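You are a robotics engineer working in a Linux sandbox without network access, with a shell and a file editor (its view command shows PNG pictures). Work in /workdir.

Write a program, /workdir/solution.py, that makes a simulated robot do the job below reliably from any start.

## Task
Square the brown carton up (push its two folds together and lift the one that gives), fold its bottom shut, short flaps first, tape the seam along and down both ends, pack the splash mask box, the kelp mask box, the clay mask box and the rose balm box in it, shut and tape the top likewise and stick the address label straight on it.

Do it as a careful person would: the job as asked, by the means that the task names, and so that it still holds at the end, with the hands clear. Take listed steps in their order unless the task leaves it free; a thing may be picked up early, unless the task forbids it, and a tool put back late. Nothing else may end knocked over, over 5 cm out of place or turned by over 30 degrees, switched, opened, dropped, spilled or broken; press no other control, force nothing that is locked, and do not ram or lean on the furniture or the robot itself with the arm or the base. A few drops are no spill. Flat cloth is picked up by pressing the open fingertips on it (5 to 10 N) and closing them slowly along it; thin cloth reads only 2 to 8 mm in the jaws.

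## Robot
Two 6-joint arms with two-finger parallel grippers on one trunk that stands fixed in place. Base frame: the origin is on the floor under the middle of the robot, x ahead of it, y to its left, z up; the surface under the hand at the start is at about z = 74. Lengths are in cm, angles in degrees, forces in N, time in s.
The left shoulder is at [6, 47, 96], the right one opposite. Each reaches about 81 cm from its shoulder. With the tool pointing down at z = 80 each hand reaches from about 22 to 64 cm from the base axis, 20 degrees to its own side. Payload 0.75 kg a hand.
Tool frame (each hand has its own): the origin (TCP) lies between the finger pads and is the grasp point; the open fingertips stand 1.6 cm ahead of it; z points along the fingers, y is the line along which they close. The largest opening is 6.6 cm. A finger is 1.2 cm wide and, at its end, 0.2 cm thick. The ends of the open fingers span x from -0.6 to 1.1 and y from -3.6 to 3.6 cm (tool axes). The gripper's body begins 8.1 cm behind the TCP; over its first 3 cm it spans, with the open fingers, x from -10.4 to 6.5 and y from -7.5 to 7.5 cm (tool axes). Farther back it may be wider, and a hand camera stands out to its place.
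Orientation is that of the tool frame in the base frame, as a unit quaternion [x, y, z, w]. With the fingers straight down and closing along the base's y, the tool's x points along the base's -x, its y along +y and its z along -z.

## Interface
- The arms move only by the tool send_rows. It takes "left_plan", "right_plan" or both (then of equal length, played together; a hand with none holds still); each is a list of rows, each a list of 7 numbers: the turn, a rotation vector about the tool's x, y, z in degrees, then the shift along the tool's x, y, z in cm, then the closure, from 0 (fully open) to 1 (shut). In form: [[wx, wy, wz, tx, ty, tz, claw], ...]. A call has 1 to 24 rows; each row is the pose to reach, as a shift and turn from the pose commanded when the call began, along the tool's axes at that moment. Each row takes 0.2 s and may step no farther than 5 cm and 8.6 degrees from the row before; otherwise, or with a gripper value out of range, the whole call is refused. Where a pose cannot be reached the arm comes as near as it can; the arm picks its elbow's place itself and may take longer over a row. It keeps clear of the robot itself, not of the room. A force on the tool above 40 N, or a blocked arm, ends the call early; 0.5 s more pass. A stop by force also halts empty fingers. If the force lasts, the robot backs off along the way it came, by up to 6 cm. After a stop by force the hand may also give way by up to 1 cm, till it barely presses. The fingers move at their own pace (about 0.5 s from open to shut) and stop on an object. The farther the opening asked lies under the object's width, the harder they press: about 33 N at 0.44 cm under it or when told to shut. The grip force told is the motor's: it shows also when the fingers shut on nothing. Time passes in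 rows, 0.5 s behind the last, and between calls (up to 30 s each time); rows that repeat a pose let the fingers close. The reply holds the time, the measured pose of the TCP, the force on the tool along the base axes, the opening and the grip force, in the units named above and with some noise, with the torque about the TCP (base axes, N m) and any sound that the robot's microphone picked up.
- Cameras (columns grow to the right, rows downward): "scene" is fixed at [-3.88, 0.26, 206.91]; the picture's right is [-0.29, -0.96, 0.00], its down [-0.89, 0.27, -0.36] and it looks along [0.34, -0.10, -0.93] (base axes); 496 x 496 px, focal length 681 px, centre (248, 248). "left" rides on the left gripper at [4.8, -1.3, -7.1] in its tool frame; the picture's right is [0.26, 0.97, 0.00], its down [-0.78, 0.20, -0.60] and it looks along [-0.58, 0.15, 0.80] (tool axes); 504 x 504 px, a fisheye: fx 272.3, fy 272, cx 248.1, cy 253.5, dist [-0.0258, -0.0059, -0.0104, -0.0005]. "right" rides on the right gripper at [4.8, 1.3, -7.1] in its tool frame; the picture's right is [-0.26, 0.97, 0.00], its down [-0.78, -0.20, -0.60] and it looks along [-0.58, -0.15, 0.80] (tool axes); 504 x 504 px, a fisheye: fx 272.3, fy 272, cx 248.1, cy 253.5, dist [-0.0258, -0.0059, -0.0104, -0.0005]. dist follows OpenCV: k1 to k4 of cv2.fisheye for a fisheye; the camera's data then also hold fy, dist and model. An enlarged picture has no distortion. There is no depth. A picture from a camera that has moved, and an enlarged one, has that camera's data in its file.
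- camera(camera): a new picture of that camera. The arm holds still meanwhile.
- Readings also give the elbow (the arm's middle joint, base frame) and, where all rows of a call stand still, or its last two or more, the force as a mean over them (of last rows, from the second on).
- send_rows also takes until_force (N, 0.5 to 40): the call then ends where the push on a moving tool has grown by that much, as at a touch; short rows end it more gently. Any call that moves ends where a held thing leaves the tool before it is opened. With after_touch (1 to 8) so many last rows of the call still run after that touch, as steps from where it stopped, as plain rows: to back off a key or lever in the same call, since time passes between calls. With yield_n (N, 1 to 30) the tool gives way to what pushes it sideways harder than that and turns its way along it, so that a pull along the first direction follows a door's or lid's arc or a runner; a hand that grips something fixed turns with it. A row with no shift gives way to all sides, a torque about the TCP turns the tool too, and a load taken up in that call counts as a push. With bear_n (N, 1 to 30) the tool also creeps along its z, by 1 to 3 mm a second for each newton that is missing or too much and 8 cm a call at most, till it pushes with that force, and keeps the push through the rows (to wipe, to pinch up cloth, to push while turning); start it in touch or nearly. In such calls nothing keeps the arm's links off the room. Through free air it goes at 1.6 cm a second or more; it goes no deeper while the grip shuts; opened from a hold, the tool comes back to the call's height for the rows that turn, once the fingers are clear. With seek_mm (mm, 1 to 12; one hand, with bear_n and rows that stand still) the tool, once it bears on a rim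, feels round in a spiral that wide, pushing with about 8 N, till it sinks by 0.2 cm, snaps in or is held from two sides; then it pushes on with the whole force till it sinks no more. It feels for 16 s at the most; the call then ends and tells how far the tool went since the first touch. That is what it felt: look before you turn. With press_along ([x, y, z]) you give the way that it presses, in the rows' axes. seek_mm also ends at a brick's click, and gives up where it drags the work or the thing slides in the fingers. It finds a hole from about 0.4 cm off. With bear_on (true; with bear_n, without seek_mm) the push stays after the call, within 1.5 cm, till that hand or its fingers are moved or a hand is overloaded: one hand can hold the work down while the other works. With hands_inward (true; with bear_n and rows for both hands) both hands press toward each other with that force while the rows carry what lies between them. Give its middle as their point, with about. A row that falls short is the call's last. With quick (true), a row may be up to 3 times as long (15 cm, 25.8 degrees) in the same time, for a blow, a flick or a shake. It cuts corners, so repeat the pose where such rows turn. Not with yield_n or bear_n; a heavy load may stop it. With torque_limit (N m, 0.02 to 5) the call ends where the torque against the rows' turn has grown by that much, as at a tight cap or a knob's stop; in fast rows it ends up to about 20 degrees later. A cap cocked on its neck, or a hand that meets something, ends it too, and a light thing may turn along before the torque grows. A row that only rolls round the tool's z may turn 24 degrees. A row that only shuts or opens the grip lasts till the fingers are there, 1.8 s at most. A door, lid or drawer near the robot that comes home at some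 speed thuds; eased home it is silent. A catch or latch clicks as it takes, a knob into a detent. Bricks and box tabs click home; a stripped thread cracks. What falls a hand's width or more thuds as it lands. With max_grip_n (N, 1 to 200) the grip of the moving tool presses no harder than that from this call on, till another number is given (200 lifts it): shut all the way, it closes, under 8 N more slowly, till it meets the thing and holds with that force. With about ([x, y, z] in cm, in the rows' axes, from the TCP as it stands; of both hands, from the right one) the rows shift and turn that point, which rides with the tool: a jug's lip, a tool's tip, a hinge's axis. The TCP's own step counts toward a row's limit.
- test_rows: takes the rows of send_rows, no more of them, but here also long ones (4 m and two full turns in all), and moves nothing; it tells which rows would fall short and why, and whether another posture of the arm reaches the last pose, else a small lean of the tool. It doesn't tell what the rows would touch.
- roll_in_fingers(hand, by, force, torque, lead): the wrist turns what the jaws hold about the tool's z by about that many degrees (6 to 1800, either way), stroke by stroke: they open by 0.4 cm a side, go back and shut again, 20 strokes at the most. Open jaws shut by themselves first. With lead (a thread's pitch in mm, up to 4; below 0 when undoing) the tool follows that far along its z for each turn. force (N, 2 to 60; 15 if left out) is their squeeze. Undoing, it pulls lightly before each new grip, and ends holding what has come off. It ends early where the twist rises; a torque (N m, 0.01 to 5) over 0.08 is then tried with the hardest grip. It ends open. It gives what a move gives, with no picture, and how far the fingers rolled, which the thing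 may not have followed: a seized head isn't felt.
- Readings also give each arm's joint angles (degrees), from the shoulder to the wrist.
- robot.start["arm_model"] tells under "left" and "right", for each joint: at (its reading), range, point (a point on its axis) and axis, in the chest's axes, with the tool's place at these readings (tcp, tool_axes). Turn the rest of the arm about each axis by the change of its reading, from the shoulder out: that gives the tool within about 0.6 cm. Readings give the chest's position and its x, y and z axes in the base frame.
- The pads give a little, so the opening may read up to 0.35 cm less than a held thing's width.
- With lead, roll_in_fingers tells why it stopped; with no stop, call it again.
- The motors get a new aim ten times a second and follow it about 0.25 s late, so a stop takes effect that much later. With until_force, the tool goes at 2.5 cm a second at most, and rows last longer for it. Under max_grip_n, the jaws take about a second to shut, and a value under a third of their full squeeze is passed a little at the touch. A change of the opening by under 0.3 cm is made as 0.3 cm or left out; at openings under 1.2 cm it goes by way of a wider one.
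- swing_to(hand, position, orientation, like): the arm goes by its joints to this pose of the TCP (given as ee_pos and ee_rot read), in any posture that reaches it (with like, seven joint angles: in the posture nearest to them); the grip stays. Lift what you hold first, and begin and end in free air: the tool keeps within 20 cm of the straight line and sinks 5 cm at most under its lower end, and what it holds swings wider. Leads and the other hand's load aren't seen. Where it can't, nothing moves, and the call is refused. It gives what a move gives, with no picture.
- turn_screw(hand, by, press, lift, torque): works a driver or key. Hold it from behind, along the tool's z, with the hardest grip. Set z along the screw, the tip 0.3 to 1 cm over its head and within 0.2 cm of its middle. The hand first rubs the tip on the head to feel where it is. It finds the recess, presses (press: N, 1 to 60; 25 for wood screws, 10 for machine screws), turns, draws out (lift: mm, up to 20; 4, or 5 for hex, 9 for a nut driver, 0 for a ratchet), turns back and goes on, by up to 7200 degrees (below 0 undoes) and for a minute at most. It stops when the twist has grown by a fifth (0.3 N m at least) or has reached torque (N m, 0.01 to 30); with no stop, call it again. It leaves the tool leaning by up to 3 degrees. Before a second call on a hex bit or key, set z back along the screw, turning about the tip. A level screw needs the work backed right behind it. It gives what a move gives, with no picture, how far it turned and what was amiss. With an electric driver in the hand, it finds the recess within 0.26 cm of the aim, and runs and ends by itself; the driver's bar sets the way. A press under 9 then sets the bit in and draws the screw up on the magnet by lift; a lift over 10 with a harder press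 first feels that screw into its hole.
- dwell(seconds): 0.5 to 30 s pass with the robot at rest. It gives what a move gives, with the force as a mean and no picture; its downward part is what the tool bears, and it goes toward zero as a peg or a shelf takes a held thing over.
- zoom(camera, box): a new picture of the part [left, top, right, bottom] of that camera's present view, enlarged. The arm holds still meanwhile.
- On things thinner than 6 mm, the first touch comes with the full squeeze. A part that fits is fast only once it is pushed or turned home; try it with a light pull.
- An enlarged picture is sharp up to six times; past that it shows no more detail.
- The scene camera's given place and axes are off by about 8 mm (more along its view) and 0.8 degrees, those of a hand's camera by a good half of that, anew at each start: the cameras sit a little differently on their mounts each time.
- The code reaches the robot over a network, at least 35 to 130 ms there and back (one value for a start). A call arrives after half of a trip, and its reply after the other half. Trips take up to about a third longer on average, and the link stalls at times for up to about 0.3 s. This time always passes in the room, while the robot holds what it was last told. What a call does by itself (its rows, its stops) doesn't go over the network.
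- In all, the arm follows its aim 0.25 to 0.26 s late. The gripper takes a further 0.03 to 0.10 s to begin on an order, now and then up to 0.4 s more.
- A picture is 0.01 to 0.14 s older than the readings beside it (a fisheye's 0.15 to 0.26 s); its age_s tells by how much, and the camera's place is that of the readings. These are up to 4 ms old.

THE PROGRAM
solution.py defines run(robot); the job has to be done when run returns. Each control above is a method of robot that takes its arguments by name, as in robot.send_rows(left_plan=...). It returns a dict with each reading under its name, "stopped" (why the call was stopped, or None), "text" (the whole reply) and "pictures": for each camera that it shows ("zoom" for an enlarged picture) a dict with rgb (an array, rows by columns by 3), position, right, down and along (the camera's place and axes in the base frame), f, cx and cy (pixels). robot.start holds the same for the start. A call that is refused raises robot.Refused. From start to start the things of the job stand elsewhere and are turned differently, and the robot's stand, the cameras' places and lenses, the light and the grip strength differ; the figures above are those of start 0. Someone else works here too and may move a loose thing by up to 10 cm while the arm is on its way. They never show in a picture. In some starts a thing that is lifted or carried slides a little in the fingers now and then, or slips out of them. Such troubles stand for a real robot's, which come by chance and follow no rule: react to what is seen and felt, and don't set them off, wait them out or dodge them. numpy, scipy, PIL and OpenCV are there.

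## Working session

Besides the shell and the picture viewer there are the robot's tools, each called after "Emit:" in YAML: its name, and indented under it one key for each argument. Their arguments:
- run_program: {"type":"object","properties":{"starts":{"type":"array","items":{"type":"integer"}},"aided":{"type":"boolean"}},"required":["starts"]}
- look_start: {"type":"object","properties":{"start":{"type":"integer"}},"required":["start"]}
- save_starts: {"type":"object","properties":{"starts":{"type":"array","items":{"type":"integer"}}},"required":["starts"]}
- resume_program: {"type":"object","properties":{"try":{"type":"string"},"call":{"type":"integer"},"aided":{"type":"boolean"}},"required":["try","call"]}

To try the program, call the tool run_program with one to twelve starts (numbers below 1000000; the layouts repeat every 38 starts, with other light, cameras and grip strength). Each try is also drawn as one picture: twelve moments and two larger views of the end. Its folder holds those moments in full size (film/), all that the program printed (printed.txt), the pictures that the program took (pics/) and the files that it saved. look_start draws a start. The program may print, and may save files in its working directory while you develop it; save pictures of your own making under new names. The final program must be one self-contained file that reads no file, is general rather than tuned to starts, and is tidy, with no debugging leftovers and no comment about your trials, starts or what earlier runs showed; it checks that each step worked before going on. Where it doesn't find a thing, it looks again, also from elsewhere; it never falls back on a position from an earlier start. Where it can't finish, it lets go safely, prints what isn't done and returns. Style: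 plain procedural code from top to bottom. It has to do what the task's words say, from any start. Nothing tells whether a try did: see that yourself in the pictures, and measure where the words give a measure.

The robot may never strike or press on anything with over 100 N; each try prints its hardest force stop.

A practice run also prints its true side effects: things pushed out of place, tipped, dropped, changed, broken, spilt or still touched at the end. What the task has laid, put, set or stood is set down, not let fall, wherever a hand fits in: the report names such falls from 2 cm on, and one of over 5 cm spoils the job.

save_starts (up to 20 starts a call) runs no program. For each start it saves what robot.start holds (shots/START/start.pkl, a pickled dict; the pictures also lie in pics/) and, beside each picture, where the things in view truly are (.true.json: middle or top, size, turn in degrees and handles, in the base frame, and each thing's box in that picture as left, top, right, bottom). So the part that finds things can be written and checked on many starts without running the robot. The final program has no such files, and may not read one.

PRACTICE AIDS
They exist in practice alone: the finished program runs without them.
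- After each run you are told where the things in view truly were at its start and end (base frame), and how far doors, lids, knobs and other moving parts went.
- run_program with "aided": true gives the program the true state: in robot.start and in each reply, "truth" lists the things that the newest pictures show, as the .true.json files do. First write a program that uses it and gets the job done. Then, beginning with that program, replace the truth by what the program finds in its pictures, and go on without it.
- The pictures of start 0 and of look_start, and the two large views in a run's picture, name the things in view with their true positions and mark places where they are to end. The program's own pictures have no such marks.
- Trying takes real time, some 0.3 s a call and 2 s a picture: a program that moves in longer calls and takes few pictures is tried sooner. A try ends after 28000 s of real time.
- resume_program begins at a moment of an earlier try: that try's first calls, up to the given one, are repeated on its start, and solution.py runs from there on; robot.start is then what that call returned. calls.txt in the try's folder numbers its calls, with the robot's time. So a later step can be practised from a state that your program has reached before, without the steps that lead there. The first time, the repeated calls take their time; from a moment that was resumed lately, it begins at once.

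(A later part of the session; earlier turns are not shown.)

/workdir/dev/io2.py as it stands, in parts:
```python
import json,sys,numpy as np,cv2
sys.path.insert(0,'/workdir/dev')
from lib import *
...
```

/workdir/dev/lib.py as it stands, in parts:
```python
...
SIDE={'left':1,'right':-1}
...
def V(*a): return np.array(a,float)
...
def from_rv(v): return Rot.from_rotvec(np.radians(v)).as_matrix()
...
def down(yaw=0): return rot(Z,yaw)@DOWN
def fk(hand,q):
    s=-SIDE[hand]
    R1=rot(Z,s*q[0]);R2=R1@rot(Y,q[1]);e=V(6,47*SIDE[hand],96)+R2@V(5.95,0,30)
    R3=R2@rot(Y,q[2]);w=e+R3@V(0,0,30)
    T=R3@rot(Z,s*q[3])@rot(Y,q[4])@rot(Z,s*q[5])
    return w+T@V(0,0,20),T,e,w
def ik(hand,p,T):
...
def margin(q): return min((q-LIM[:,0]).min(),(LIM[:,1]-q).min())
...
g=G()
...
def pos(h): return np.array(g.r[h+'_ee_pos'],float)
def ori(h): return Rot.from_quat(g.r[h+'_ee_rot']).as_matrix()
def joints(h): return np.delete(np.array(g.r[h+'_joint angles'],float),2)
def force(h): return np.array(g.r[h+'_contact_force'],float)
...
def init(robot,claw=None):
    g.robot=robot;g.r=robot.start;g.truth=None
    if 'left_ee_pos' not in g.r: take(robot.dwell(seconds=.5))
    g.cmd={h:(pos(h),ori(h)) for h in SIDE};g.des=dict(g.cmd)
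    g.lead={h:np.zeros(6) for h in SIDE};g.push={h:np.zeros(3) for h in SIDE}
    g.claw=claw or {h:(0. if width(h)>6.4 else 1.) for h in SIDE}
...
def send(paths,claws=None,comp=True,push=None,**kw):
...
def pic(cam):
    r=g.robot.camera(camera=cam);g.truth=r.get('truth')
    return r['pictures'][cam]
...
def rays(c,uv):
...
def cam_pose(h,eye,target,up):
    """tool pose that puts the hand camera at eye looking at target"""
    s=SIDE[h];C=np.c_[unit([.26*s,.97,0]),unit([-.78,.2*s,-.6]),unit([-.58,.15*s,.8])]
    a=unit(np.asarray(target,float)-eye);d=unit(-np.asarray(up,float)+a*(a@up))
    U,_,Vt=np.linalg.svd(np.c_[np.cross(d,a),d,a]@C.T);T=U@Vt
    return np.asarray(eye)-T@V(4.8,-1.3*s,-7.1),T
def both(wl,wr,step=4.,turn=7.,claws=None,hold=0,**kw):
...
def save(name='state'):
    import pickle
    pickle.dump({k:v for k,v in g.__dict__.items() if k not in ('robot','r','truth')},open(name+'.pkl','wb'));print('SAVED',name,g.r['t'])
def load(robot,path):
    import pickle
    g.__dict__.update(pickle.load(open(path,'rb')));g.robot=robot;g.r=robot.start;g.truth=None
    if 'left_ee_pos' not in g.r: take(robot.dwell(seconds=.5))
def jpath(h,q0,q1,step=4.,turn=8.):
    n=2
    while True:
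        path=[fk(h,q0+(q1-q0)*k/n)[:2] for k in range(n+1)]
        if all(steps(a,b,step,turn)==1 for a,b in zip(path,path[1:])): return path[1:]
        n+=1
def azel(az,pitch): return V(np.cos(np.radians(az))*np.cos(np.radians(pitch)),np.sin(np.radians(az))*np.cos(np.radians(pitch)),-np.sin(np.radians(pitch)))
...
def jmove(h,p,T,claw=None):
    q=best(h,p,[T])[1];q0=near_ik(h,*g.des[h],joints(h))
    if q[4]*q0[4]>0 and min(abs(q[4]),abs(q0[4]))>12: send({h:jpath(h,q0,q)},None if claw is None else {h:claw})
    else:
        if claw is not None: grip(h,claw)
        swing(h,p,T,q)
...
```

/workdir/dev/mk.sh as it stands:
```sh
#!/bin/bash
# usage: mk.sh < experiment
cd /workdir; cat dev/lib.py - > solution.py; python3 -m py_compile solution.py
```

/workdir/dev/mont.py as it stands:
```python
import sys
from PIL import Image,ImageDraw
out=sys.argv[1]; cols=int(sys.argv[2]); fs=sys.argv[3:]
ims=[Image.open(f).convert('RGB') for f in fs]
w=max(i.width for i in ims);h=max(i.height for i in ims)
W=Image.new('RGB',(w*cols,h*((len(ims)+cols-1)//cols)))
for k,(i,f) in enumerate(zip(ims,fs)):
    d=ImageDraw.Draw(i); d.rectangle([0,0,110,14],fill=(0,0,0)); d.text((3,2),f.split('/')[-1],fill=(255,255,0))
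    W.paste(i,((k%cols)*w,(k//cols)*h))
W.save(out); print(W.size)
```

View /workdir/view/a.png

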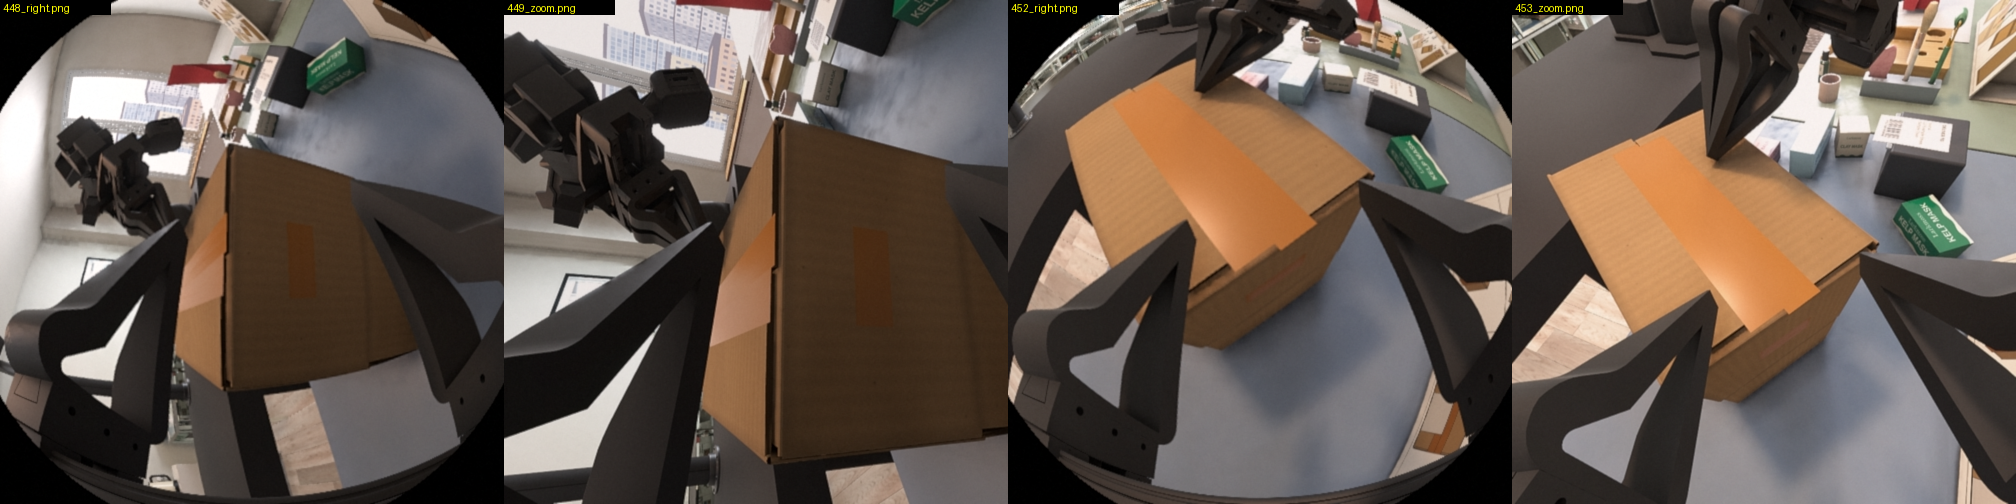

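```bash
cd /workdir
python3 - <<'E'
import json,cv2,scipy
print(cv2.__version__,scipy.__version__,hasattr(cv2,'SIFT_create'))
import glob
f=sorted(glob.glob('/workdir/shots/24/pics/*'));print(f)
d=json.load(open('/workdir/shots/24/pics/000_left.true.json'))
print({k:v for k,v in d.items() if k!='things'})
for t in d['things'][:30]: print(t)
print(json.load(open('/workdir/shots/24/pics/000_left.json')))
import pickle
s=pickle.load(open('/workdir/shots/24/start.pkl','rb'));print(s.keys());print(s['arm_model']['left'])
E
```

```text
4.12.0 1.16.1 True
['/workdir/shots/24/pics/000_left.json', '/workdir/shots/24/pics/000_left.png', '/workdir/shots/24/pics/000_left.true.json', '/workdir/shots/24/pics/000_right.json', '/workdir/shots/24/pics/000_right.png', '/workdir/shots/24/pics/000_right.true.json', '/workdir/shots/24/pics/000_scene.json', '/workdir/shots/24/pics/000_scene.png', '/workdir/shots/24/pics/000_scene.true.json']
{'time_s': 0.0}
{'name': 'brown carton', 'centre': [46.2, -3.3, 74.2], 'size': [22.0, 11.1, 0.4], 'yaw': -90.0, 'tilt': 0, 'foot_top_z': [74.0, 74.3], 'box': [-23, 68, 94, 205]}
{'name': 'splash mask box', 'centre': [47.6, 17.2, 76.3], 'size': [15.0, 4.7, 4.7], 'yaw': 78.0, 'tilt': 0, 'foot_top_z': [74.0, 78.7], 'box': [52, 113, 188, 222]}
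{'name': 'brown carton inside', 'top': [41.2, -3.3, 81.8], 'size': [20.8, 13.8], 'yaw': -90.0}
{'name': 'kelp mask box', 'centre': [65.0, 14.0, 75.8], 'size': [10.5, 5.5, 3.6], 'yaw': 129.0, 'tilt': 0, 'foot_top_z': [74.0, 77.6], 'box': [124, 260, 138, 283]}
{'name': 'clay mask box', 'centre': [46.6, 33.3, 76.3], 'size': [5.6, 5.6, 4.6], 'yaw': -170.0, 'tilt': 0, 'foot_top_z': [74.0, 78.6], 'box': [225, 157, 282, 219]}
{'name': 'rose balm box', 'centre': [32.3, 23.3, 75.6], 'size': [7.8, 4.8, 3.2], 'yaw': 86.0, 'tilt': 0, 'foot_top_z': [74.0, 77.2], 'box': [142, 13, 238, 84]}
{'name': 'address label', 'centre': [57.7, 27.8, 81.5], 'size': [7.6, 11.4, 0.0], 'yaw': -90.0, 'tilt': 0, 'foot_top_z': [81.4, 81.6], 'box': [152, 233, 224, 313]}
{'name': 'brown carton front bottom flap', 'centre': [36.8, -3.3, 74.2], 'handles': [[33.8, 0.3, 74.2]], 'moves': 'turns', 'axis': [0.0, 1.0, 0.0], 'pivot': [40.6, -3.3, 74.2], 'now': 0.0, 'shut_open': [90.0, 0.0], 'box': [-27, 14, 107, 155]}
{'name': 'brown carton back bottom flap', 'centre': [36.8, -18.2, 75.1], 'handles': [[33.8, -21.8, 75.1]], 'moves': 'turns', 'axis': [0.0, -1.0, 0.0], 'pivot': [40.6, -18.2, 75.1], 'now': 0.0, 'shut_open': [90.0, 0.0], 'box': [-19, 58, 26, 128]}
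{'name': 'brown carton left bottom flap', 'centre': [37.2, 0.3, 74.8], 'handles': [[34.2, -2.1, 74.9]], 'moves': 'turns', 'axis': [0.0, -1.0, 0.03], 'pivot': [41.0, 0.3, 74.8], 'now': 0.0, 'shut_open': [90.0, 0.0], 'box': [-27, 17, 105, 157]}
{'name': 'brown carton back wall', 'centre': [46.2, -18.2, 75.1], 'moves': 'turns', 'axis': [-1.0, 0.0, 0.0], 'pivot': [46.2, -29.2, 74.9], 'now': 178.0, 'shut_open': [90.0, 0.0], 'box': [-36, 88, 27, 195]}
{'name': 'brown carton left wall', 'centre': [46.2, 0.3, 74.8], 'moves': 'turns', 'axis': [-1.0, 0.0, 0.0], 'pivot': [46.2, -7.2, 74.9], 'now': 2.0, 'shut_open': [90.0, 0.0], 'box': [-22, 71, 92, 204]}
{'name': 'label feeder', 'centre': [60.3, 27.7, 77.7], 'size': [12.0, 11.8, 7.5], 'yaw': -90.0, 'tilt': 0, 'foot_top_z': [74.0, 81.5], 'box': [138, 220, 236, 326]}
{'name': 'small pink bowl', 'centre': [38.2, 51.7, 75.8], 'size': [4.8, 4.8, 3.6], 'yaw': -90.0, 'tilt': 0, 'foot_top_z': [74.0, 77.6], 'box': [381, 145, 429, 194]}
{'name': 'brown carton front top flap', 'centre': [55.6, -3.3, 74.2], 'handles': [[58.6, -3.3, 74.2]], 'moves': 'turns', 'axis': [0.0, -1.0, 0.0], 'pivot': [51.8, -3.3, 74.2], 'now': 0.0, 'shut_open': [90.0, 0.0], 'box': [-4, 158, 70, 207]}
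{'name': 'brown carton left top flap', 'centre': [55.2, 0.3, 74.8], 'handles': [[58.2, 0.3, 74.8]], 'moves': 'turns', 'axis': [0.0, 1.0, -0.03], 'pivot': [51.4, 0.3, 74.8], 'now': 0.0, 'shut_open': [90.0, 0.0], 'box': [-4, 156, 69, 212]}
{'position': [34.5, 29.24, 105.11], 'right': [-0.2523, 0.9675, 0.0143], 'down': [0.7881, 0.1969, 0.5832], 'along': [0.5614, 0.1584, -0.8123], 'f': 272.3, 'cx': 248.1, 'cy': 253.5, 'fy': 272.0, 'dist': [-0.0258, -0.0059, -0.0104, -0.0005], 'model': 'fisheye', 'age_s': 0.179}
dict_keys(['stopped', 'text', 't', 'left_ee_pos', 'left_ee_rot', 'left_contact_force', 'left_torque', 'left_width', 'left_finger_force', 'left_joint angles', 'left_elbow', 'right_ee_pos', 'right_ee_rot', 'right_contact_force', 'right_torque', 'right_width', 'right_finger_force', 'right_joint angles', 'right_elbow', 'chest position', 'chest axes', 'pictures', 'arm_model'])
{'at': [26.34, 4.84, 0.0, 99.51, 0.03, 76.91, 26.13], 'range': [[-175.0, 175.0], [-104.0, 70.0], [0.0, 0.0], [2.0, 178.0], [-175.0, 175.0], [-105.0, 126.0], [-175.0, 175.0]], 'point': [[6.0, 47.0, -4.8], [6.0, 47.0, 0.0], [6.0, 47.0, 0.0], [13.58, 43.25, 29.39], [30.95, 34.65, 24.44], [39.63, 30.35, 21.96], [39.42, 30.45, 11.49]], 'axis': [[0.0, 0.0, -1.0], [0.4437, 0.8962, 0.0], [0.0, 0.0, 0.0], [0.4437, 0.8962, 0.0], [-0.8683, 0.4298, 0.2477], [0.4436, 0.8962, -0.0005], [0.0199, -0.0093, 0.9998]], 'slides': [False, False, False, False, False, False, False], 'tcp': [39.24, 30.53, 1.99], 'tool_axes': [[-0.9998, 0.0027, 0.0191], [0.0029, 1.0, 0.0092], [-0.0191, 0.0093, -0.9998]]}
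```

```bash
cd /workdir; dev/mk.sh <<'E'
def run(robot):
    import pickle
    init(robot);rng=np.random.default_rng(int(abs(pos('left')[0])*100));out=[]
    AWAY={'left':(V(25,45,112),down(0)),'right':(V(25,-50,112),down(0))}
    both([(None,None),AWAY['left']],[(None,None),AWAY['right']])
    out.append(('scene',None,pic('scene')))
    for h in SIDE:
        s=SIDE[h];Q=[]
        while len(Q)<22:
            p=V(rng.uniform(28,52),rng.uniform(-8,35) if s>0 else rng.uniform(-45,5),rng.uniform(94,112))
            tg=V(rng.uniform(45,75),rng.uniform(-15,25),74)
            T=cam_pose(h,p,tg,azel(rng.uniform(-180,180),0))[1]
            for q in ik(h,p,T):
                if margin(q)>5 and q[4]>18 and abs(q[3])<100 and fk(h,q)[3][0]>15 and T[2,2]<-.2: Q.append(q);break
        q=joints(h)
        while Q:
            i=min(range(len(Q)),key=lambda i:np.abs(Q[i]-q).max());qn=Q.pop(i)
            path=jpath(h,q,qn)
            if min(p[2] for p,T in path)<90: continue
            send({h:path+[path[-1]]*2});q=qn
            out.append((h,dict(q=joints(h),p=pos(h),T=ori(h),F=force(h),tq=g.r[h+'_torque']),pic(h)))
        jmove(h,*AWAY[h])
    pickle.dump(out,open('cal.pkl','wb'))
E
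```

```text
(no output)
```

Emit:
run_program:
  starts: [24,5,11]

```text
start 24: the program ran to its end; ended at 135 s after 94 calls; force stops 0; side effects: none; picture: runs/067_start24/film.png
truly, at the start (base frame, cm): brown carton middle [46.2, -3.3, 74.2], turned -90.0 degrees; splash mask box middle [47.6, 17.2, 76.3], turned 78.0 degrees; brown carton inside top [41.2, -3.3, 81.8], turned -90.0 degrees; kelp mask box middle [65.0, 14.0, 75.8], turned 129.0 degrees; clay mask box middle [46.6, 33.3, 76.3], turned -170.0 degrees; rose balm box middle [32.3, 23.3, 75.6], turned 86.0 degrees; address label middle [57.7, 27.8, 81.5], turned -90.0 degrees; brown carton front bottom flap middle [36.8, -3.3, 74.2], turned to 0.0 degrees (shut 90.0, open 0.0); brown carton back bottom flap middle [36.8, -18.2, 75.1], turned to 0.0 degrees (shut 90.0, open 0.0); brown carton left bottom flap middle [37.2, 0.3, 74.8], turned to 0.0 degrees (shut 90.0, open 0.0); brown carton back wall middle [46.2, -18.2, 75.1], turned to 178.0 degrees (shut 90.0, open 0.0); brown carton left wall middle [46.2, 0.3, 74.8], turned to 2.0 degrees (shut 90.0, open 0.0); label feeder middle [60.3, 27.7, 77.7], turned -90.0 degrees; small pink bowl middle [38.2, 51.7, 75.8], turned -90.0 degrees; brown carton front top flap middle [55.6, -3.3, 74.2], turned to 0.0 degrees (shut 90.0, open 0.0); brown carton left top flap middle [55.2, 0.3, 74.8], turned to 0.0 degrees (shut 90.0, open 0.0)
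truly, at the end (base frame, cm): brown carton middle [46.2, -3.3, 74.2], turned -90.0 degrees; splash mask box middle [47.6, 17.2, 76.3], turned 78.0 degrees; brown carton inside top [41.2, -3.3, 81.8], turned -90.0 degrees; kelp mask box middle [65.0, 14.0, 75.8], turned 129.0 degrees; clay mask box middle [46.6, 33.3, 76.3], turned -170.0 degrees; rose balm box middle [32.3, 23.3, 75.6], turned 86.0 degrees; address label middle [57.7, 27.8, 81.5], turned -90.0 degrees; kelp oil vial middle [34.7, 59.2, 76.8], turned -90.0 degrees; small pink bowl middle [38.2, 51.7, 75.8], turned -90.0 degrees; pink massage stone middle [48.2, 56.8, 78.5], turned -90.0 degrees; white clay brush middle [54.5, 56.7, 81.0], turned -90.0 degrees; red tape gun middle [48.6, -44.4, 76.9], turned 10.0 degrees
truly, parts that move: brown carton front bottom flap turns from 90 (shut) to 0 (open) degrees: 0 at the start, 0 to 0 on the way, 0 at the end; brown carton back bottom flap turns from 90 (shut) to 0 (open) degrees: 0 at the start, 0 to 0 on the way, 0 at the end; brown carton left bottom flap turns from 90 (shut) to 0 (open) degrees: 0 at the start, 0 to 0 on the way, 0 at the end; brown carton back wall turns from 90 (shut) to 0 (open) degrees: 178 at the start, 178 to 178 on the way, 178 at the end; brown carton left wall turns from 90 (shut) to 0 (open) degrees: 2 at the start, 2 to 2 on the way, 2 at the end; brown carton front top flap turns from 90 (shut) to 0 (open) degrees: 0 at the start, 0 to 0 on the way, 0 at the end; brown carton left top flap turns from 90 (shut) to 0 (open) degrees: 0 at the start, 0 to 0 on the way, 0 at the end; brown carton back top flap turns from 90 (shut) to 0 (open) degrees: 0 at the start, 0 to 0 on the way, 0 at the end

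start 5: the program ran to its end; ended at 133 s after 94 calls; force stops 0; side effects: none; picture: runs/067_start5/film.png
truly, at the start (base frame, cm): brown carton middle [46.5, -20.0, 74.2], turned -88.0 degrees; splash mask box middle [38.5, 3.5, 76.3], turned -17.0 degrees; brown carton inside top [41.6, -20.1, 81.8], turned -88.0 degrees; kelp mask box middle [54.0, 4.0, 75.8], turned -171.0 degrees; clay mask box middle [42.2, 18.9, 76.3], turned 178.0 degrees; rose balm box middle [28.9, 16.4, 75.6], turned 43.0 degrees; address label middle [54.4, 15.8, 81.5], turned -88.0 degrees; brown carton left bottom flap middle [37.4, -16.7, 74.8], turned to 0.0 degrees (shut 90.0, open 0.0); brown carton front bottom flap middle [37.1, -20.3, 74.2], turned to 0.0 degrees (shut 90.0, open 0.0); brown carton left wall middle [46.4, -16.4, 74.8], turned to 2.0 degrees (shut 90.0, open 0.0); label feeder middle [57.0, 15.9, 77.7], turned -88.0 degrees; brown carton back bottom flap middle [37.6, -35.2, 75.1], turned to 0.0 degrees (shut 90.0, open 0.0); small pink bowl middle [33.2, 36.7, 75.8], turned -90.0 degrees; brown carton back wall middle [47.0, -34.9, 75.1], turned to 178.0 degrees (shut 90.0, open 0.0); brown carton left top flap middle [55.4, -16.1, 74.8], turned to 0.0 degrees (shut 90.0, open 0.0); brown carton front top flap middle [55.9, -19.6, 74.2], turned to 0.0 degrees (shut 90.0, open 0.0)
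truly, at the end (base frame, cm): splash mask box middle [38.5, 3.5, 76.3], turned -17.0 degrees; brown carton inside top [41.6, -20.1, 81.8], turned -88.0 degrees; kelp mask box middle [54.0, 4.0, 75.8], turned -171.0 degrees; clay mask box middle [42.2, 18.9, 76.3], turned 178.0 degrees; rose balm box middle [28.9, 16.4, 75.6], turned 43.0 degrees; address label middle [54.4, 15.8, 81.5], turned -88.0 degrees; kelp oil vial middle [29.7, 44.2, 76.8], turned -90.0 degrees; pink massage stone middle [43.2, 41.8, 78.5], turned -90.0 degrees; small pink bowl middle [33.2, 36.7, 75.8], turned -90.0 degrees; white clay brush middle [49.5, 41.7, 81.0], turned -90.0 degrees; brown carton back bottom flap middle [37.6, -35.2, 75.1], turned to 0.0 degrees (shut 90.0, open 0.0); jade face roller middle [55.1, 41.8, 80.8], turned -90.0 degrees; red tape gun middle [45.4, -59.6, 76.9], turned 10.0 degrees; drying stand middle [48.7, 41.7, 75.5], turned -90.0 degrees
truly, parts that move: brown carton left bottom flap turns from 90 (shut) to 0 (open) degrees: 0 at the start, 0 to 0 on the way, 0 at the end; brown carton front bottom flap turns from 90 (shut) to 0 (open) degrees: 0 at the start, 0 to 0 on the way, 0 at the end; brown carton left wall turns from 90 (shut) to 0 (open) degrees: 2 at the start, 2 to 2 on the way, 2 at the end; brown carton back bottom flap turns from 90 (shut) to 0 (open) degrees: 0 at the start, 0 to 0 on the way, 0 at the end; brown carton back wall turns from 90 (shut) to 0 (open) degrees: 178 at the start, 178 to 178 on the way, 178 at the end; brown carton left top flap turns from 90 (shut) to 0 (open) degrees: 0 at the start, 0 to 0 on the way, 0 at the end; brown carton front top flap turns from 90 (shut) to 0 (open) degrees: 0 at the start, 0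 to 0 on the way, 0 at the end; brown carton back top flap turns from 90 (shut) to 0 (open) degrees: 0 at the start, 0 to 0 on the way, 0 at the end

start 11: the program ran to its end; ended at 130 s after 93 calls; force stops 0; side effects: none; picture: runs/067_start11/film.png
truly, at the start (base frame, cm): brown carton middle [41.3, -9.1, 74.2], turned -103.0 degrees; splash mask box middle [35.7, 9.8, 76.3], turned 0.0 degrees; brown carton inside top [36.4, -8.0, 81.8], turned -103.0 degrees; kelp mask box middle [50.6, 9.8, 75.8], turned -16.0 degrees; clay mask box middle [32.1, 18.9, 76.3], turned 63.0 degrees; rose balm box middle [38.4, 28.0, 75.6], turned 7.0 degrees; address label middle [50.5, 22.5, 81.5], turned -80.0 degrees; brown carton front bottom flap middle [32.1, -7.0, 74.2], turned to 0.0 degrees (shut 90.0, open 0.0); brown carton left bottom flap middle [33.3, -3.7, 74.8], turned to 0.0 degrees (shut 90.0, open 0.0); brown carton left wall middle [42.1, -5.7, 74.8], turned to 2.0 degrees (shut 90.0, open 0.0); brown carton back bottom flap middle [28.8, -21.6, 75.1], turned to 0.0 degrees (shut 90.0, open 0.0); brown carton back wall middle [37.9, -23.7, 75.1], turned to 178.0 degrees (shut 90.0, open 0.0); brown carton left top flap middle [50.8, -7.7, 74.8], turned to 0.0 degrees (shut 90.0, open 0.0); brown carton front top flap middle [50.4, -11.2, 74.2], turned to 0.0 degrees (shut 90.0, open 0.0); label feeder middle [53.0, 23.0, 77.7], turned -80.0 degrees; brown carton back top flap middle [47.1, -25.8, 75.1], turned to 0.0 degrees (shut 90.0, open 0.0)
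truly, at the end (base frame, cm): brown carton middle [41.3, -9.1, 74.2], turned -103.0 degrees; splash mask box middle [35.7, 9.8, 76.3], turned 0.0 degrees; brown carton inside top [36.4, -8.0, 81.8], turned -103.0 degrees; kelp mask box middle [50.6, 9.8, 75.8], turned -16.0 degrees; clay mask box middle [32.1, 18.9, 76.3], turned 63.0 degrees; rose balm box middle [38.4, 28.0, 75.6], turned 7.0 degrees; address label middle [50.5, 22.5, 81.5], turned -80.0 degrees; kelp oil vial middle [29.7, 54.2, 76.8], turned -90.0 degrees; small pink bowl middle [33.2, 46.7, 75.8], turned -90.0 degrees; pink massage stone middle [43.2, 51.8, 78.5], turned -90.0 degrees; white clay brush middle [49.5, 51.7, 81.0], turned -90.0 degrees; red tape gun middle [49.0, -53.1, 76.9], turned 11.0 degrees; drying stand middle [48.7, 51.7, 75.5], turned -90.0 degrees
truly, parts that move: brown carton front bottom flap turns from 90 (shut) to 0 (open) degrees: 0 at the start, 0 to 0 on the way, 0 at the end; brown carton left bottom flap turns from 90 (shut) to 0 (open) degrees: 0 at the start, 0 to 0 on the way, 0 at the end; brown carton left wall turns from 90 (shut) to 0 (open) degrees: 2 at the start, 2 to 2 on the way, 2 at the end; brown carton back bottom flap turns from 90 (shut) to 0 (open) degrees: 0 at the start, 0 to 0 on the way, 0 at the end; brown carton back wall turns from 90 (shut) to 0 (open) degrees: 178 at the start, 178 to 178 on the way, 178 at the end; brown carton left top flap turns from 90 (shut) to 0 (open) degrees: 0 at the start, 0 to 0 on the way, 0 at the end; brown carton front top flap turns from 90 (shut) to 0 (open) degrees: 0 at the start, 0 to 0 on the way, 0 at the end; brown carton back top flap turns from 90 (shut) to 0 (open) degrees: 0 at the start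, 0 to 0 on the way, 0 at the end
```

```bash
cd /workdir; python3 dev/mont.py view/a.png 4 $(ls runs/067_start5/pics/*.png | awk 'NR%4==0' | head -12) && python3 -c "
from PIL import Image
i=Image.open('view/a.png');i.resize((i.width*3//4,i.height*3//4)).save('view/a.png')"
```

```text
(2016, 1512)
```

View /workdir/view/a.png

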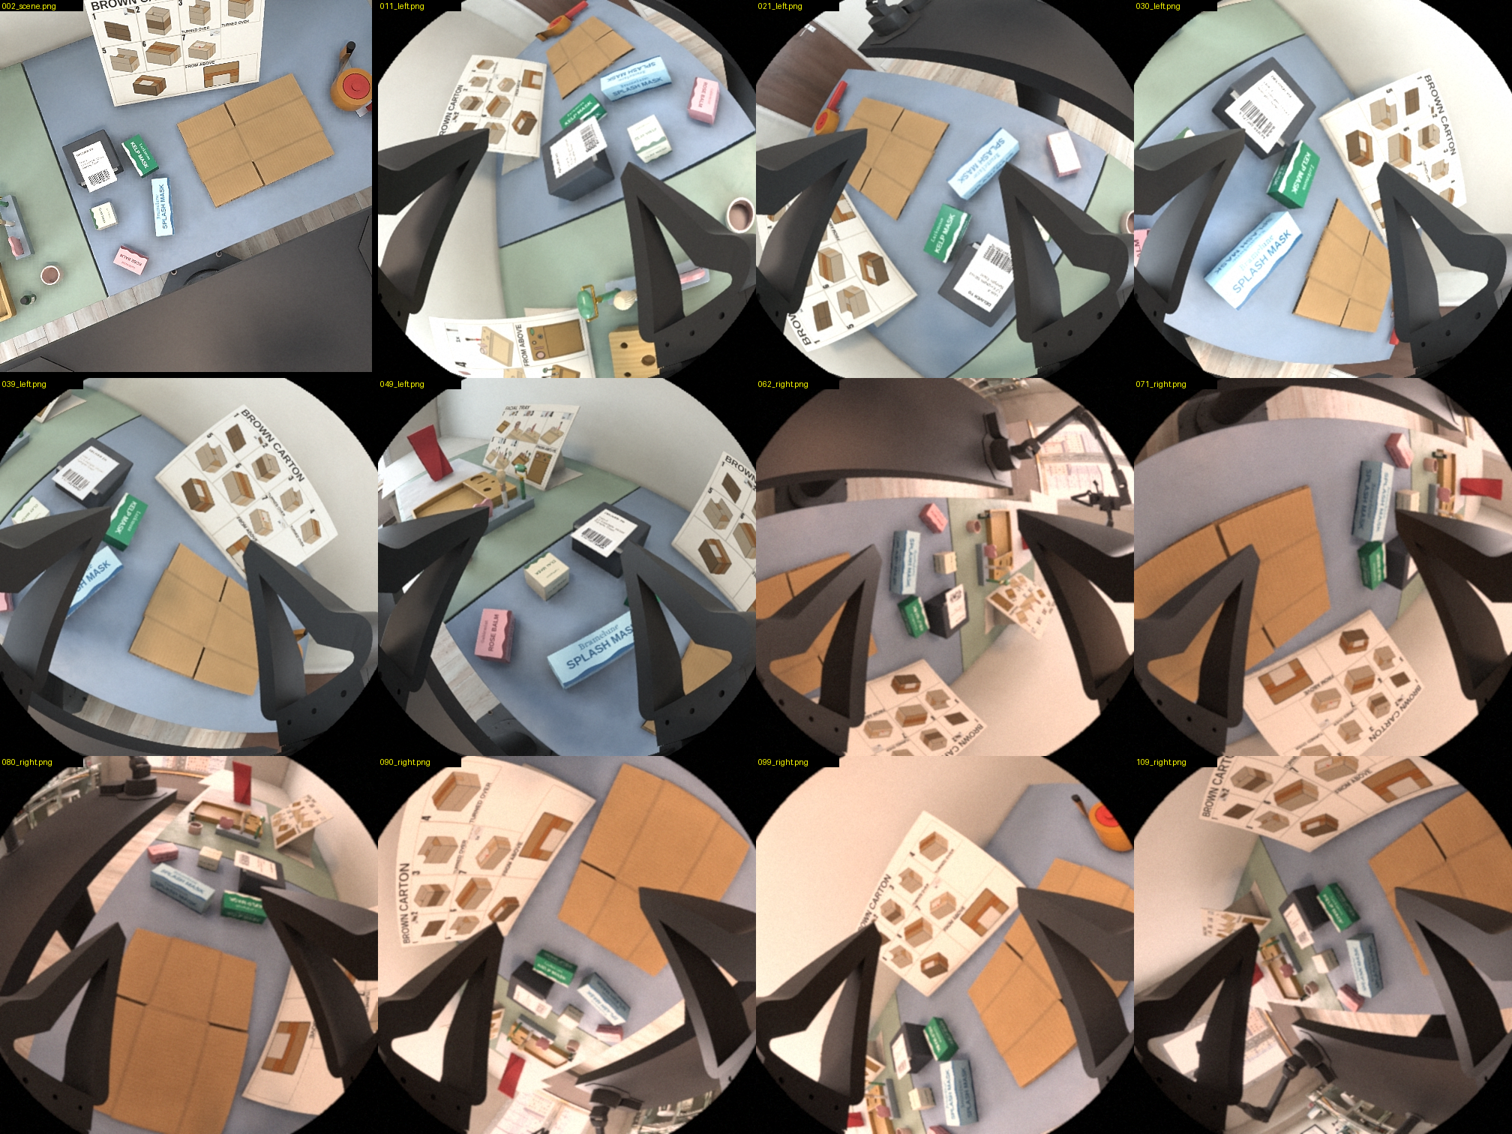

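```bash
cd /workdir; cat > dev/ba.py <<'E'
import sys,pickle,time
sys.path.insert(0,'/workdir/dev')
from io2 import *
import scipy.sparse as sp
from scipy.sparse.csgraph import connected_components
def features(c,mask=None):
    gray=cv2.cvtColor(c['rgb'],cv2.COLOR_RGB2GRAY)
    k,d=cv2.SIFT_create(1500,contrastThreshold=.015,enable_precise_upscale=True).detectAndCompute(gray,mask)
    d=np.sqrt(d/d.sum(1,keepdims=True));uv=np.array([p.pt for p in k])+.5
    return rays(c,uv),d.astype(np.float32),uv
def meet(o1,d1,o2,d2):
    b=(d1*d2).sum(-1);w=o2-o1;e=(d1*w).sum(-1);f=(d2*w).sum(-1);den=np.maximum(1-b*b,1e-6)
    s=(e-b*f)/den;t=(b*e-f)/den
    return s,t,np.linalg.norm(o1+d1*s[:,None]-o2-d2*t[:,None],axis=1)
def match(a,b,oa,ob,tol,ratio=.8):
    S=a[1]@b[1].T;j=S.argmax(1);i=np.arange(len(j));top=S[i,j];ok=S.argmax(0)[j]==i
    S[i,j]=-1;ok&=(1-top)<ratio**2*(1-S.max(1));i,j=i[ok],j[ok]
    s,t,gap=meet(oa,a[0][i],ob,b[0][j]);ok=(s>5)&(t>5)&(gap<np.radians(tol)*(s+t))
    return i[ok],j[ok]
def skew(v):
    o=np.zeros(v.shape[:-1]+(3,3));o[...,0,1]=-v[...,2];o[...,0,2]=v[...,1];o[...,1,2]=-v[...,0];return o-np.swapaxes(o,-1,-2)
def triangulate(O,D,pt,n,w=None):
    M=np.eye(3)-D[:,:,None]*D[:,None,:]
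    if w is not None: M=M*w[:,None,None]
    A=np.zeros((n,3,3));b=np.zeros((n,3));np.add.at(A,pt,M);np.add.at(b,pt,(M@O[:,:,None])[...,0])
    return np.linalg.solve(A+1e-7*np.eye(3),b[...,None])[...,0]
def bundle(O0,D0,cam,pt,poses,x,sig,its=12,soft=(3,.12),P=None):
    """poses(x) -> shift (n,3), rotvec deg (n,3) of each camera; linear map L given by poses.L"""
    n=pt.max()+1;nc=len(O0)
    for it in range(its):
        e=poses(x);O=(O0+e[:,:3])[cam];D=(from_rv(e[:,3:])[cam]@D0[:,:,None])[...,0]
        sc=np.radians(max(soft[1],soft[0]*.6**it))
        if P is None: P=triangulate(O,D,pt,n)
        v=P[pt]-O;dist=np.linalg.norm(v,axis=1);u=v/dist[:,None];r=u-D;err=np.linalg.norm(r,axis=1)
        w=1/(1+(err/sc)**2)/sc**2
        Jp=(np.eye(3)-u[:,:,None]*u[:,None,:])/dist[:,None,None]
        Jc=np.concatenate([-Jp,skew(D)*np.radians(1)],2)
        JpT=np.swapaxes(Jp,1,2)*w[:,None,None];JcT=np.swapaxes(Jc,1,2)*w[:,None,None]
        A=np.zeros((n,3,3));np.add.at(A,pt,JpT@Jp);A+=np.eye(3)*(1e-4*np.trace(A,axis1=1,axis2=2)[:,None,None]+1e-4);Ai=np.linalg.inv(A)
        bp=np.zeros((n,3));np.add.at(bp,pt,(JpT@r[:,:,None])[...,0])
        C=np.zeros((nc,6,6));np.add.at(C,cam,JcT@Jc);bc=np.zeros((nc,6));np.add.at(bc,cam,(JcT@r[:,:,None])[...,0])
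        W=np.zeros((nc,n,6,3));np.add.at(W,(cam,pt),JcT@Jp)
        WA=(W@Ai[None]).transpose(0,2,1,3).reshape(nc*6,-1);W=W.transpose(0,2,1,3).reshape(nc*6,-1)
        H=sp.block_diag(list(C)).toarray()-WA@W.T;b=bc.ravel()-WA@bp.ravel()
        L=np.stack([(poses(x+1e-3*k)-e).ravel()/1e-3 for k in np.eye(len(x))],1) if not hasattr(poses,'L') else poses.L
        dx=-np.linalg.solve(L.T@H@L+np.diag(1/sig**2),L.T@b+x/sig**2);x=x+dx
        P=P-(Ai@(bp+(W.T@(L@dx)).reshape(n,3))[...,None])[...,0]
    return x,P,np.degrees(err),H
def finger_mask(pics):
    m=np.stack([cv2.cvtColor(c['rgb'],cv2.COLOR_RGB2GRAY) for c in pics]).astype(float)
    dark=(np.percentile(m,70,axis=0)<95).astype(np.uint8)
    return (1-cv2.dilate(dark,np.ones((11,11),np.uint8)))*255
def tracks(F,O,tol,ratio=.8,minm=6):
    off=np.cumsum([0]+[len(f[0]) for f in F]);I=[];J=[]
    for a in range(len(F)):
        for b in range(a):
            i,j=match(F[a],F[b],O[a],O[b],tol,ratio)
            if len(i)>=minm: I.append(i+off[a]);J.append(j+off[b])
    I=np.concatenate(I);J=np.concatenate(J)
    lab=connected_components(sp.coo_matrix((np.ones(len(I)),(I,J)),shape=(off[-1],)*2),directed=False)[1]
    cam=np.repeat(np.arange(len(F)),np.diff(off));cnt=np.bincount(lab)
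    distinct=np.bincount(np.unique(lab*1000+cam)//1000)
    keep=(cnt[lab]>=3)&(distinct[lab]>=.8*cnt[lab])
    return np.flatnonzero(keep),cam[keep],np.unique(lab[keep],return_inverse=True)[1]
if __name__=='__main__':
  for run in sys.argv[1:]:
    t0=time.time();data=pickle.load(open(f'/workdir/runs/{run}/cal.pkl','rb'))
    for h,m,c in data:
        for k in ('position','right','down','along'): c[k]=np.array(c[k],float)
    masks={h:finger_mask([c for k,m,c in data if k==h]) for h in SIDE};masks['scene']=None
    F=[features(c,masks[h]) for h,m,c in data];O=np.array([c['position'] for h,m,c in data])
    nc=len(F);poses=lambda x:x.reshape(nc,6);poses.L=np.eye(nc*6);sig=np.tile([1.,1,1,4,4,4],nc)
    idx,cam,pt=tracks(F,O,6,.75);D=np.concatenate([f[0] for f in F])
    x,P,err,H=bundle(O,D[idx],cam,pt,poses,np.zeros(nc*6),sig,its=14)
    print(run,len(idx),pt.max(),'med',np.median(err),(err<.3).mean(),time.time()-t0)
    e=poses(x);F2=[(f[0]@from_rv(k[3:]).T,f[1]) for f,k in zip(F,e)]
    idx,cam,pt=tracks(F2,O+e[:,:3],.25,.88,4)
    x,P,err,H=bundle(O,D[idx],cam,pt,poses,x,sig,its=10,soft=(.3,.1))
    print(len(idx),pt.max(),'med',np.median(err),(err<.3).mean(),time.time()-t0);e=poses(x)
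    good=np.bincount(cam,err<.3,nc)
    pickle.dump((data,O,D[idx],cam,pt,e,P,err,H),open(f'/workdir/runs/{run}/ba.pkl','wb'))
    if len(sys.argv)==2:
      for (h,m,c),k,n in zip(data,e,good):
        if m: print(h[0],int(n),m['q'].round(0),'dp',k[:3].round(1),'rot',k[3:].round(1),'tool',(m['T'].T@k[3:]).round(1))
        else: print('scene',n,k)
E
python3 dev/ba.py 067_start5
```

```text
067_start5 15139 2083 med 0.0977616311575839 0.7244203712266332 4.849870204925537
16648 2286 med 0.09598403367923936 0.76231379144642 7.33089542388916
scene 100.0 [-1.56  0.12  1.   -0.73 -1.99 -0.59]
l 288 [ 36.  -4.  87.  -3.  99. -32.] dp [-0.1 -0.4  0. ] rot [-2.3 -1.1  1.4] tool [-0.1 -2.5 -1.5]
l 208 [ 20. -15. 113.  32.  81. -38.] dp [ 0.1 -0.6  0.3] rot [-1.8 -0.8  2.6] tool [-0.3 -2.9 -1.6]
l 266 [ 17.   7. 106.  45.  73. -30.] dp [ 0.4 -0.3  0.4] rot [-1.3 -0.5  3.1] tool [ 0.3 -2.9 -1.7]
l 271 [ -7.   4. 116.  68.  74.   1.] dp [0.4 0.4 0.4] rot [-1.2 -0.2  2.7] tool [ 2.2 -1.6 -1.3]
l 204 [ 11.  15. 118.  86.  59. -18.] dp [0.7 0.3 0.3] rot [-0.7  0.6  3. ] tool [ 1.4 -2.1 -1.8]
l 176 [20.  8. 80. 31. 98. 21.] dp [0.  0.1 0.3] rot [-1.7 -0.5  1.9] tool [ 2.  -1.2 -1. ]
l 184 [ 12.  28.  61.  40. 104.  16.] dp [-0.1  0.1  0.4] rot [-1.4 -0.7  2. ] tool [ 1.9 -1.6 -0.6]
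l 199 [ 25.  40.  41.  51. 106.  43.] dp [-0.3  0.1  0.4] rot [-1.2  0.   1.6] tool [ 1.9 -0.5 -0.4]
l 283 [31. 18. 91. 20. 48. 51.] dp [0.3 0.3 0.5] rot [-2.2 -0.1  2.6] tool [ 2.1 -0.3 -2.7]
l 339 [ 44. -18. 120.   8.  46.  77.] dp [-0.1  0.3  0.4] rot [-2.4  0.4  2.1] tool [ 1.7  0.4 -2.7]
l 295 [ 68.   4. 112. -56.  73.  -3.] dp [-0.2 -0.3 -0.2] rot [-2.5  0.   1.3] tool [ 0.7 -0.8 -2.6]
l 198 [ 65.  14. 115. -84.  54. -22.] dp [-0.2 -0.2 -0.3] rot [-2.6  0.8  1.1] tool [ 0.4 -0.6 -2.8]
l 230 [ 70.  29.  83. -69.  77. -21.] dp [ 0.  -0.2 -0.2] rot [-2.5  0.4  0.5] tool [ 0.5 -1.  -2.3]
l 325 [ 72.  19.  87. -60. 104. -24.] dp [-0.  -0.1 -0.4] rot [-2.2 -0.2  0.3] tool [ 0.5 -1.2 -1.8]
l 259 [ 76.  23.  78. -62.  90. -61.] dp [-0.3 -0.4 -0.5] rot [-2.3  0.5  0.2] tool [-0.4 -1.4 -1.9]
l 259 [ 75.  33.  65. -64.  79. -67.] dp [-0.2 -0.4 -0.5] rot [-2.5  0.8  0. ] tool [-0.6 -1.3 -2.1]
l 263 [ 66.  33.  78. -67.  63. -99.] dp [-0.3  0.  -0.5] rot [-2.7  0.9  0.6] tool [-1.1 -0.8 -2.6]
l 152 [  62.   48.   65.  -85.   67. -129.] dp [ 0.1  0.6 -0.3] rot [-2.8  1.1  0.3] tool [-1.4 -0.5 -2.6]
l 265 [  66.   52.   22.  -44.   92. -155.] dp [-0.6 -0.  -0.3] rot [-2.7  0.5 -0. ] tool [-2.   0.6 -1.8]
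l 311 [ 78.  50.  53. -70. 116. -83.] dp [ 0.1  0.3 -0.8] rot [-2.   0.2 -0.2] tool [-0.8 -1.4 -1.3]
l 239 [ 43.   3. 101. -17.  47. -59.] dp [-0.3 -0.6  0.4] rot [-3.2 -0.5  1.7] tool [-1.5 -1.4 -3. ]
l 274 [  47.   -2.  113.  -72.   42. -105.] dp [-0.5  0.1 -0.2] rot [-3.3  0.5  0.5] tool [-1.2 -0.1 -3.1]
r 271 [  4.  17.  79.  33.  99. -20.] dp [-0.1  0.1  0.1] rot [-0.4  2.4 -1.6] tool [-0.8  0.9  2.6]
r 310 [ 21.  -4. 102.  54.  89.  -4.] dp [-0.1  0.2  0.1] rot [-0.5  2.6 -0.3] tool [-0.5  1.3  2.3]
r 367 [ -6.  18.  97.  64. 109.  -9.] dp [-0.1  0.2  0.3] rot [0.3 2.4 0.6] tool [-0.6  1.4  1.9]
r 302 [ -6.  22. 112.  75.  90. -28.] dp [0.4 0.3 0.3] rot [1.6 2.2 0.4] tool [-1.5  1.2  1.9]
r 280 [ -0.  28.  94.  71.  80. -21.] dp [0.3 0.2 0.4] rot [1.4 2.4 0.1] tool [-1.3  1.3  2.1]
r 248 [ 22.  -5. 130.  50.  51. -20.] dp [ 0.4  0.3 -0. ] rot [ 1.1  2.8 -1.5] tool [-1.3  1.   2.9]
r 470 [ 34.   6. 114.  72.  38.   3.] dp [0.4 0.3 0.2] rot [ 1.7  2.9 -0.4] tool [-0.8  1.6  2.9]
r 454 [28. 24. 86. 63. 56. 16.] dp [0.3 0.2 0.2] rot [ 0.8  3.1 -0.2] tool [-0.3  1.7  2.7]
r 361 [22. 25. 77. 62. 77. 22.] dp [0.1 0.1 0.1] rot [0.1 2.7 0. ] tool [-0.   1.5  2.3]
r 306 [ 4. 19. 93. 64. 88. 40.] dp [-0.2 -0.  -0. ] rot [0.8 2.7 0.2] tool [0.5 1.8 2.2]
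r 361 [ 12. -17. 149.  98.  59. -28.] dp [0.5 0.3 0.3] rot [2.7 2.  0.3] tool [-1.8  1.4  2.5]
r 259 [ 16.  -5.  98.   4.  86. -61.] dp [-0.4  0.1 -0.2] rot [ 0.2  1.3 -3.3] tool [-1.1  0.1  3.4]
r 275 [ 28. -42. 130. -14.  54. -96.] dp [-0.4  0.1 -0.5] rot [ 1.7  1.3 -3.2] tool [-1.1  0.1  3.7]
r 347 [  22.    6.   86.   -3.   61. -108.] dp [-0.3  0.  -0.3] rot [ 1.2  1.4 -3.2] tool [-0.9 -0.4  3.6]
r 263 [  6.  19.  54.   8. 108. -99.] dp [-0.7  0.1 -0.1] rot [ 0.2  1.4 -2.7] tool [-0.9 -0.6  2.9]
r 398 [ 58.  21.  92. -65.  51. -37.] dp [ 0.6 -0.3  0. ] rot [ 2.1 -0.8 -4.2] tool [-0.9  2.3  4.1]
r 362 [ 67.  -3. 119. -57.  52. -22.] dp [ 0.4 -0.2 -0.2] rot [ 1.7 -0.6 -4.2] tool [-0.3  2.2  4. ]
r 238 [ 68.  -5. 140. -90.  73.  -9.] dp [ 0.6 -0.4 -0. ] rot [ 3.1 -2.3 -2.8] tool [-0.5  2.6  3.9]
r 263 [ 62.  30.  47. -11. 101.  13.] dp [ 0.3 -0.2 -0.1] rot [-0.7  0.5 -3.6] tool [0.4 1.5 3.4]
r 316 [ 72.  55.  26. -73. 104. -76.] dp [ 0.5 -0.6 -0.3] rot [ 2.6 -1.3 -3.2] tool [-2.1  0.5  3.8]
r 303 [  63.    3.  113.  -98.   25. -113.] dp [ 1.2 -0.6  0.1] rot [ 3.1  0.4 -3.3] tool [-2.6 -0.3  3.6]
r 349 [  18.   -0.  106.   37.   35. -162.] dp [-0.3  0.5 -0.2] rot [ 2.1  2.3 -1.3] tool [ 0.3 -1.1  3.2]
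```

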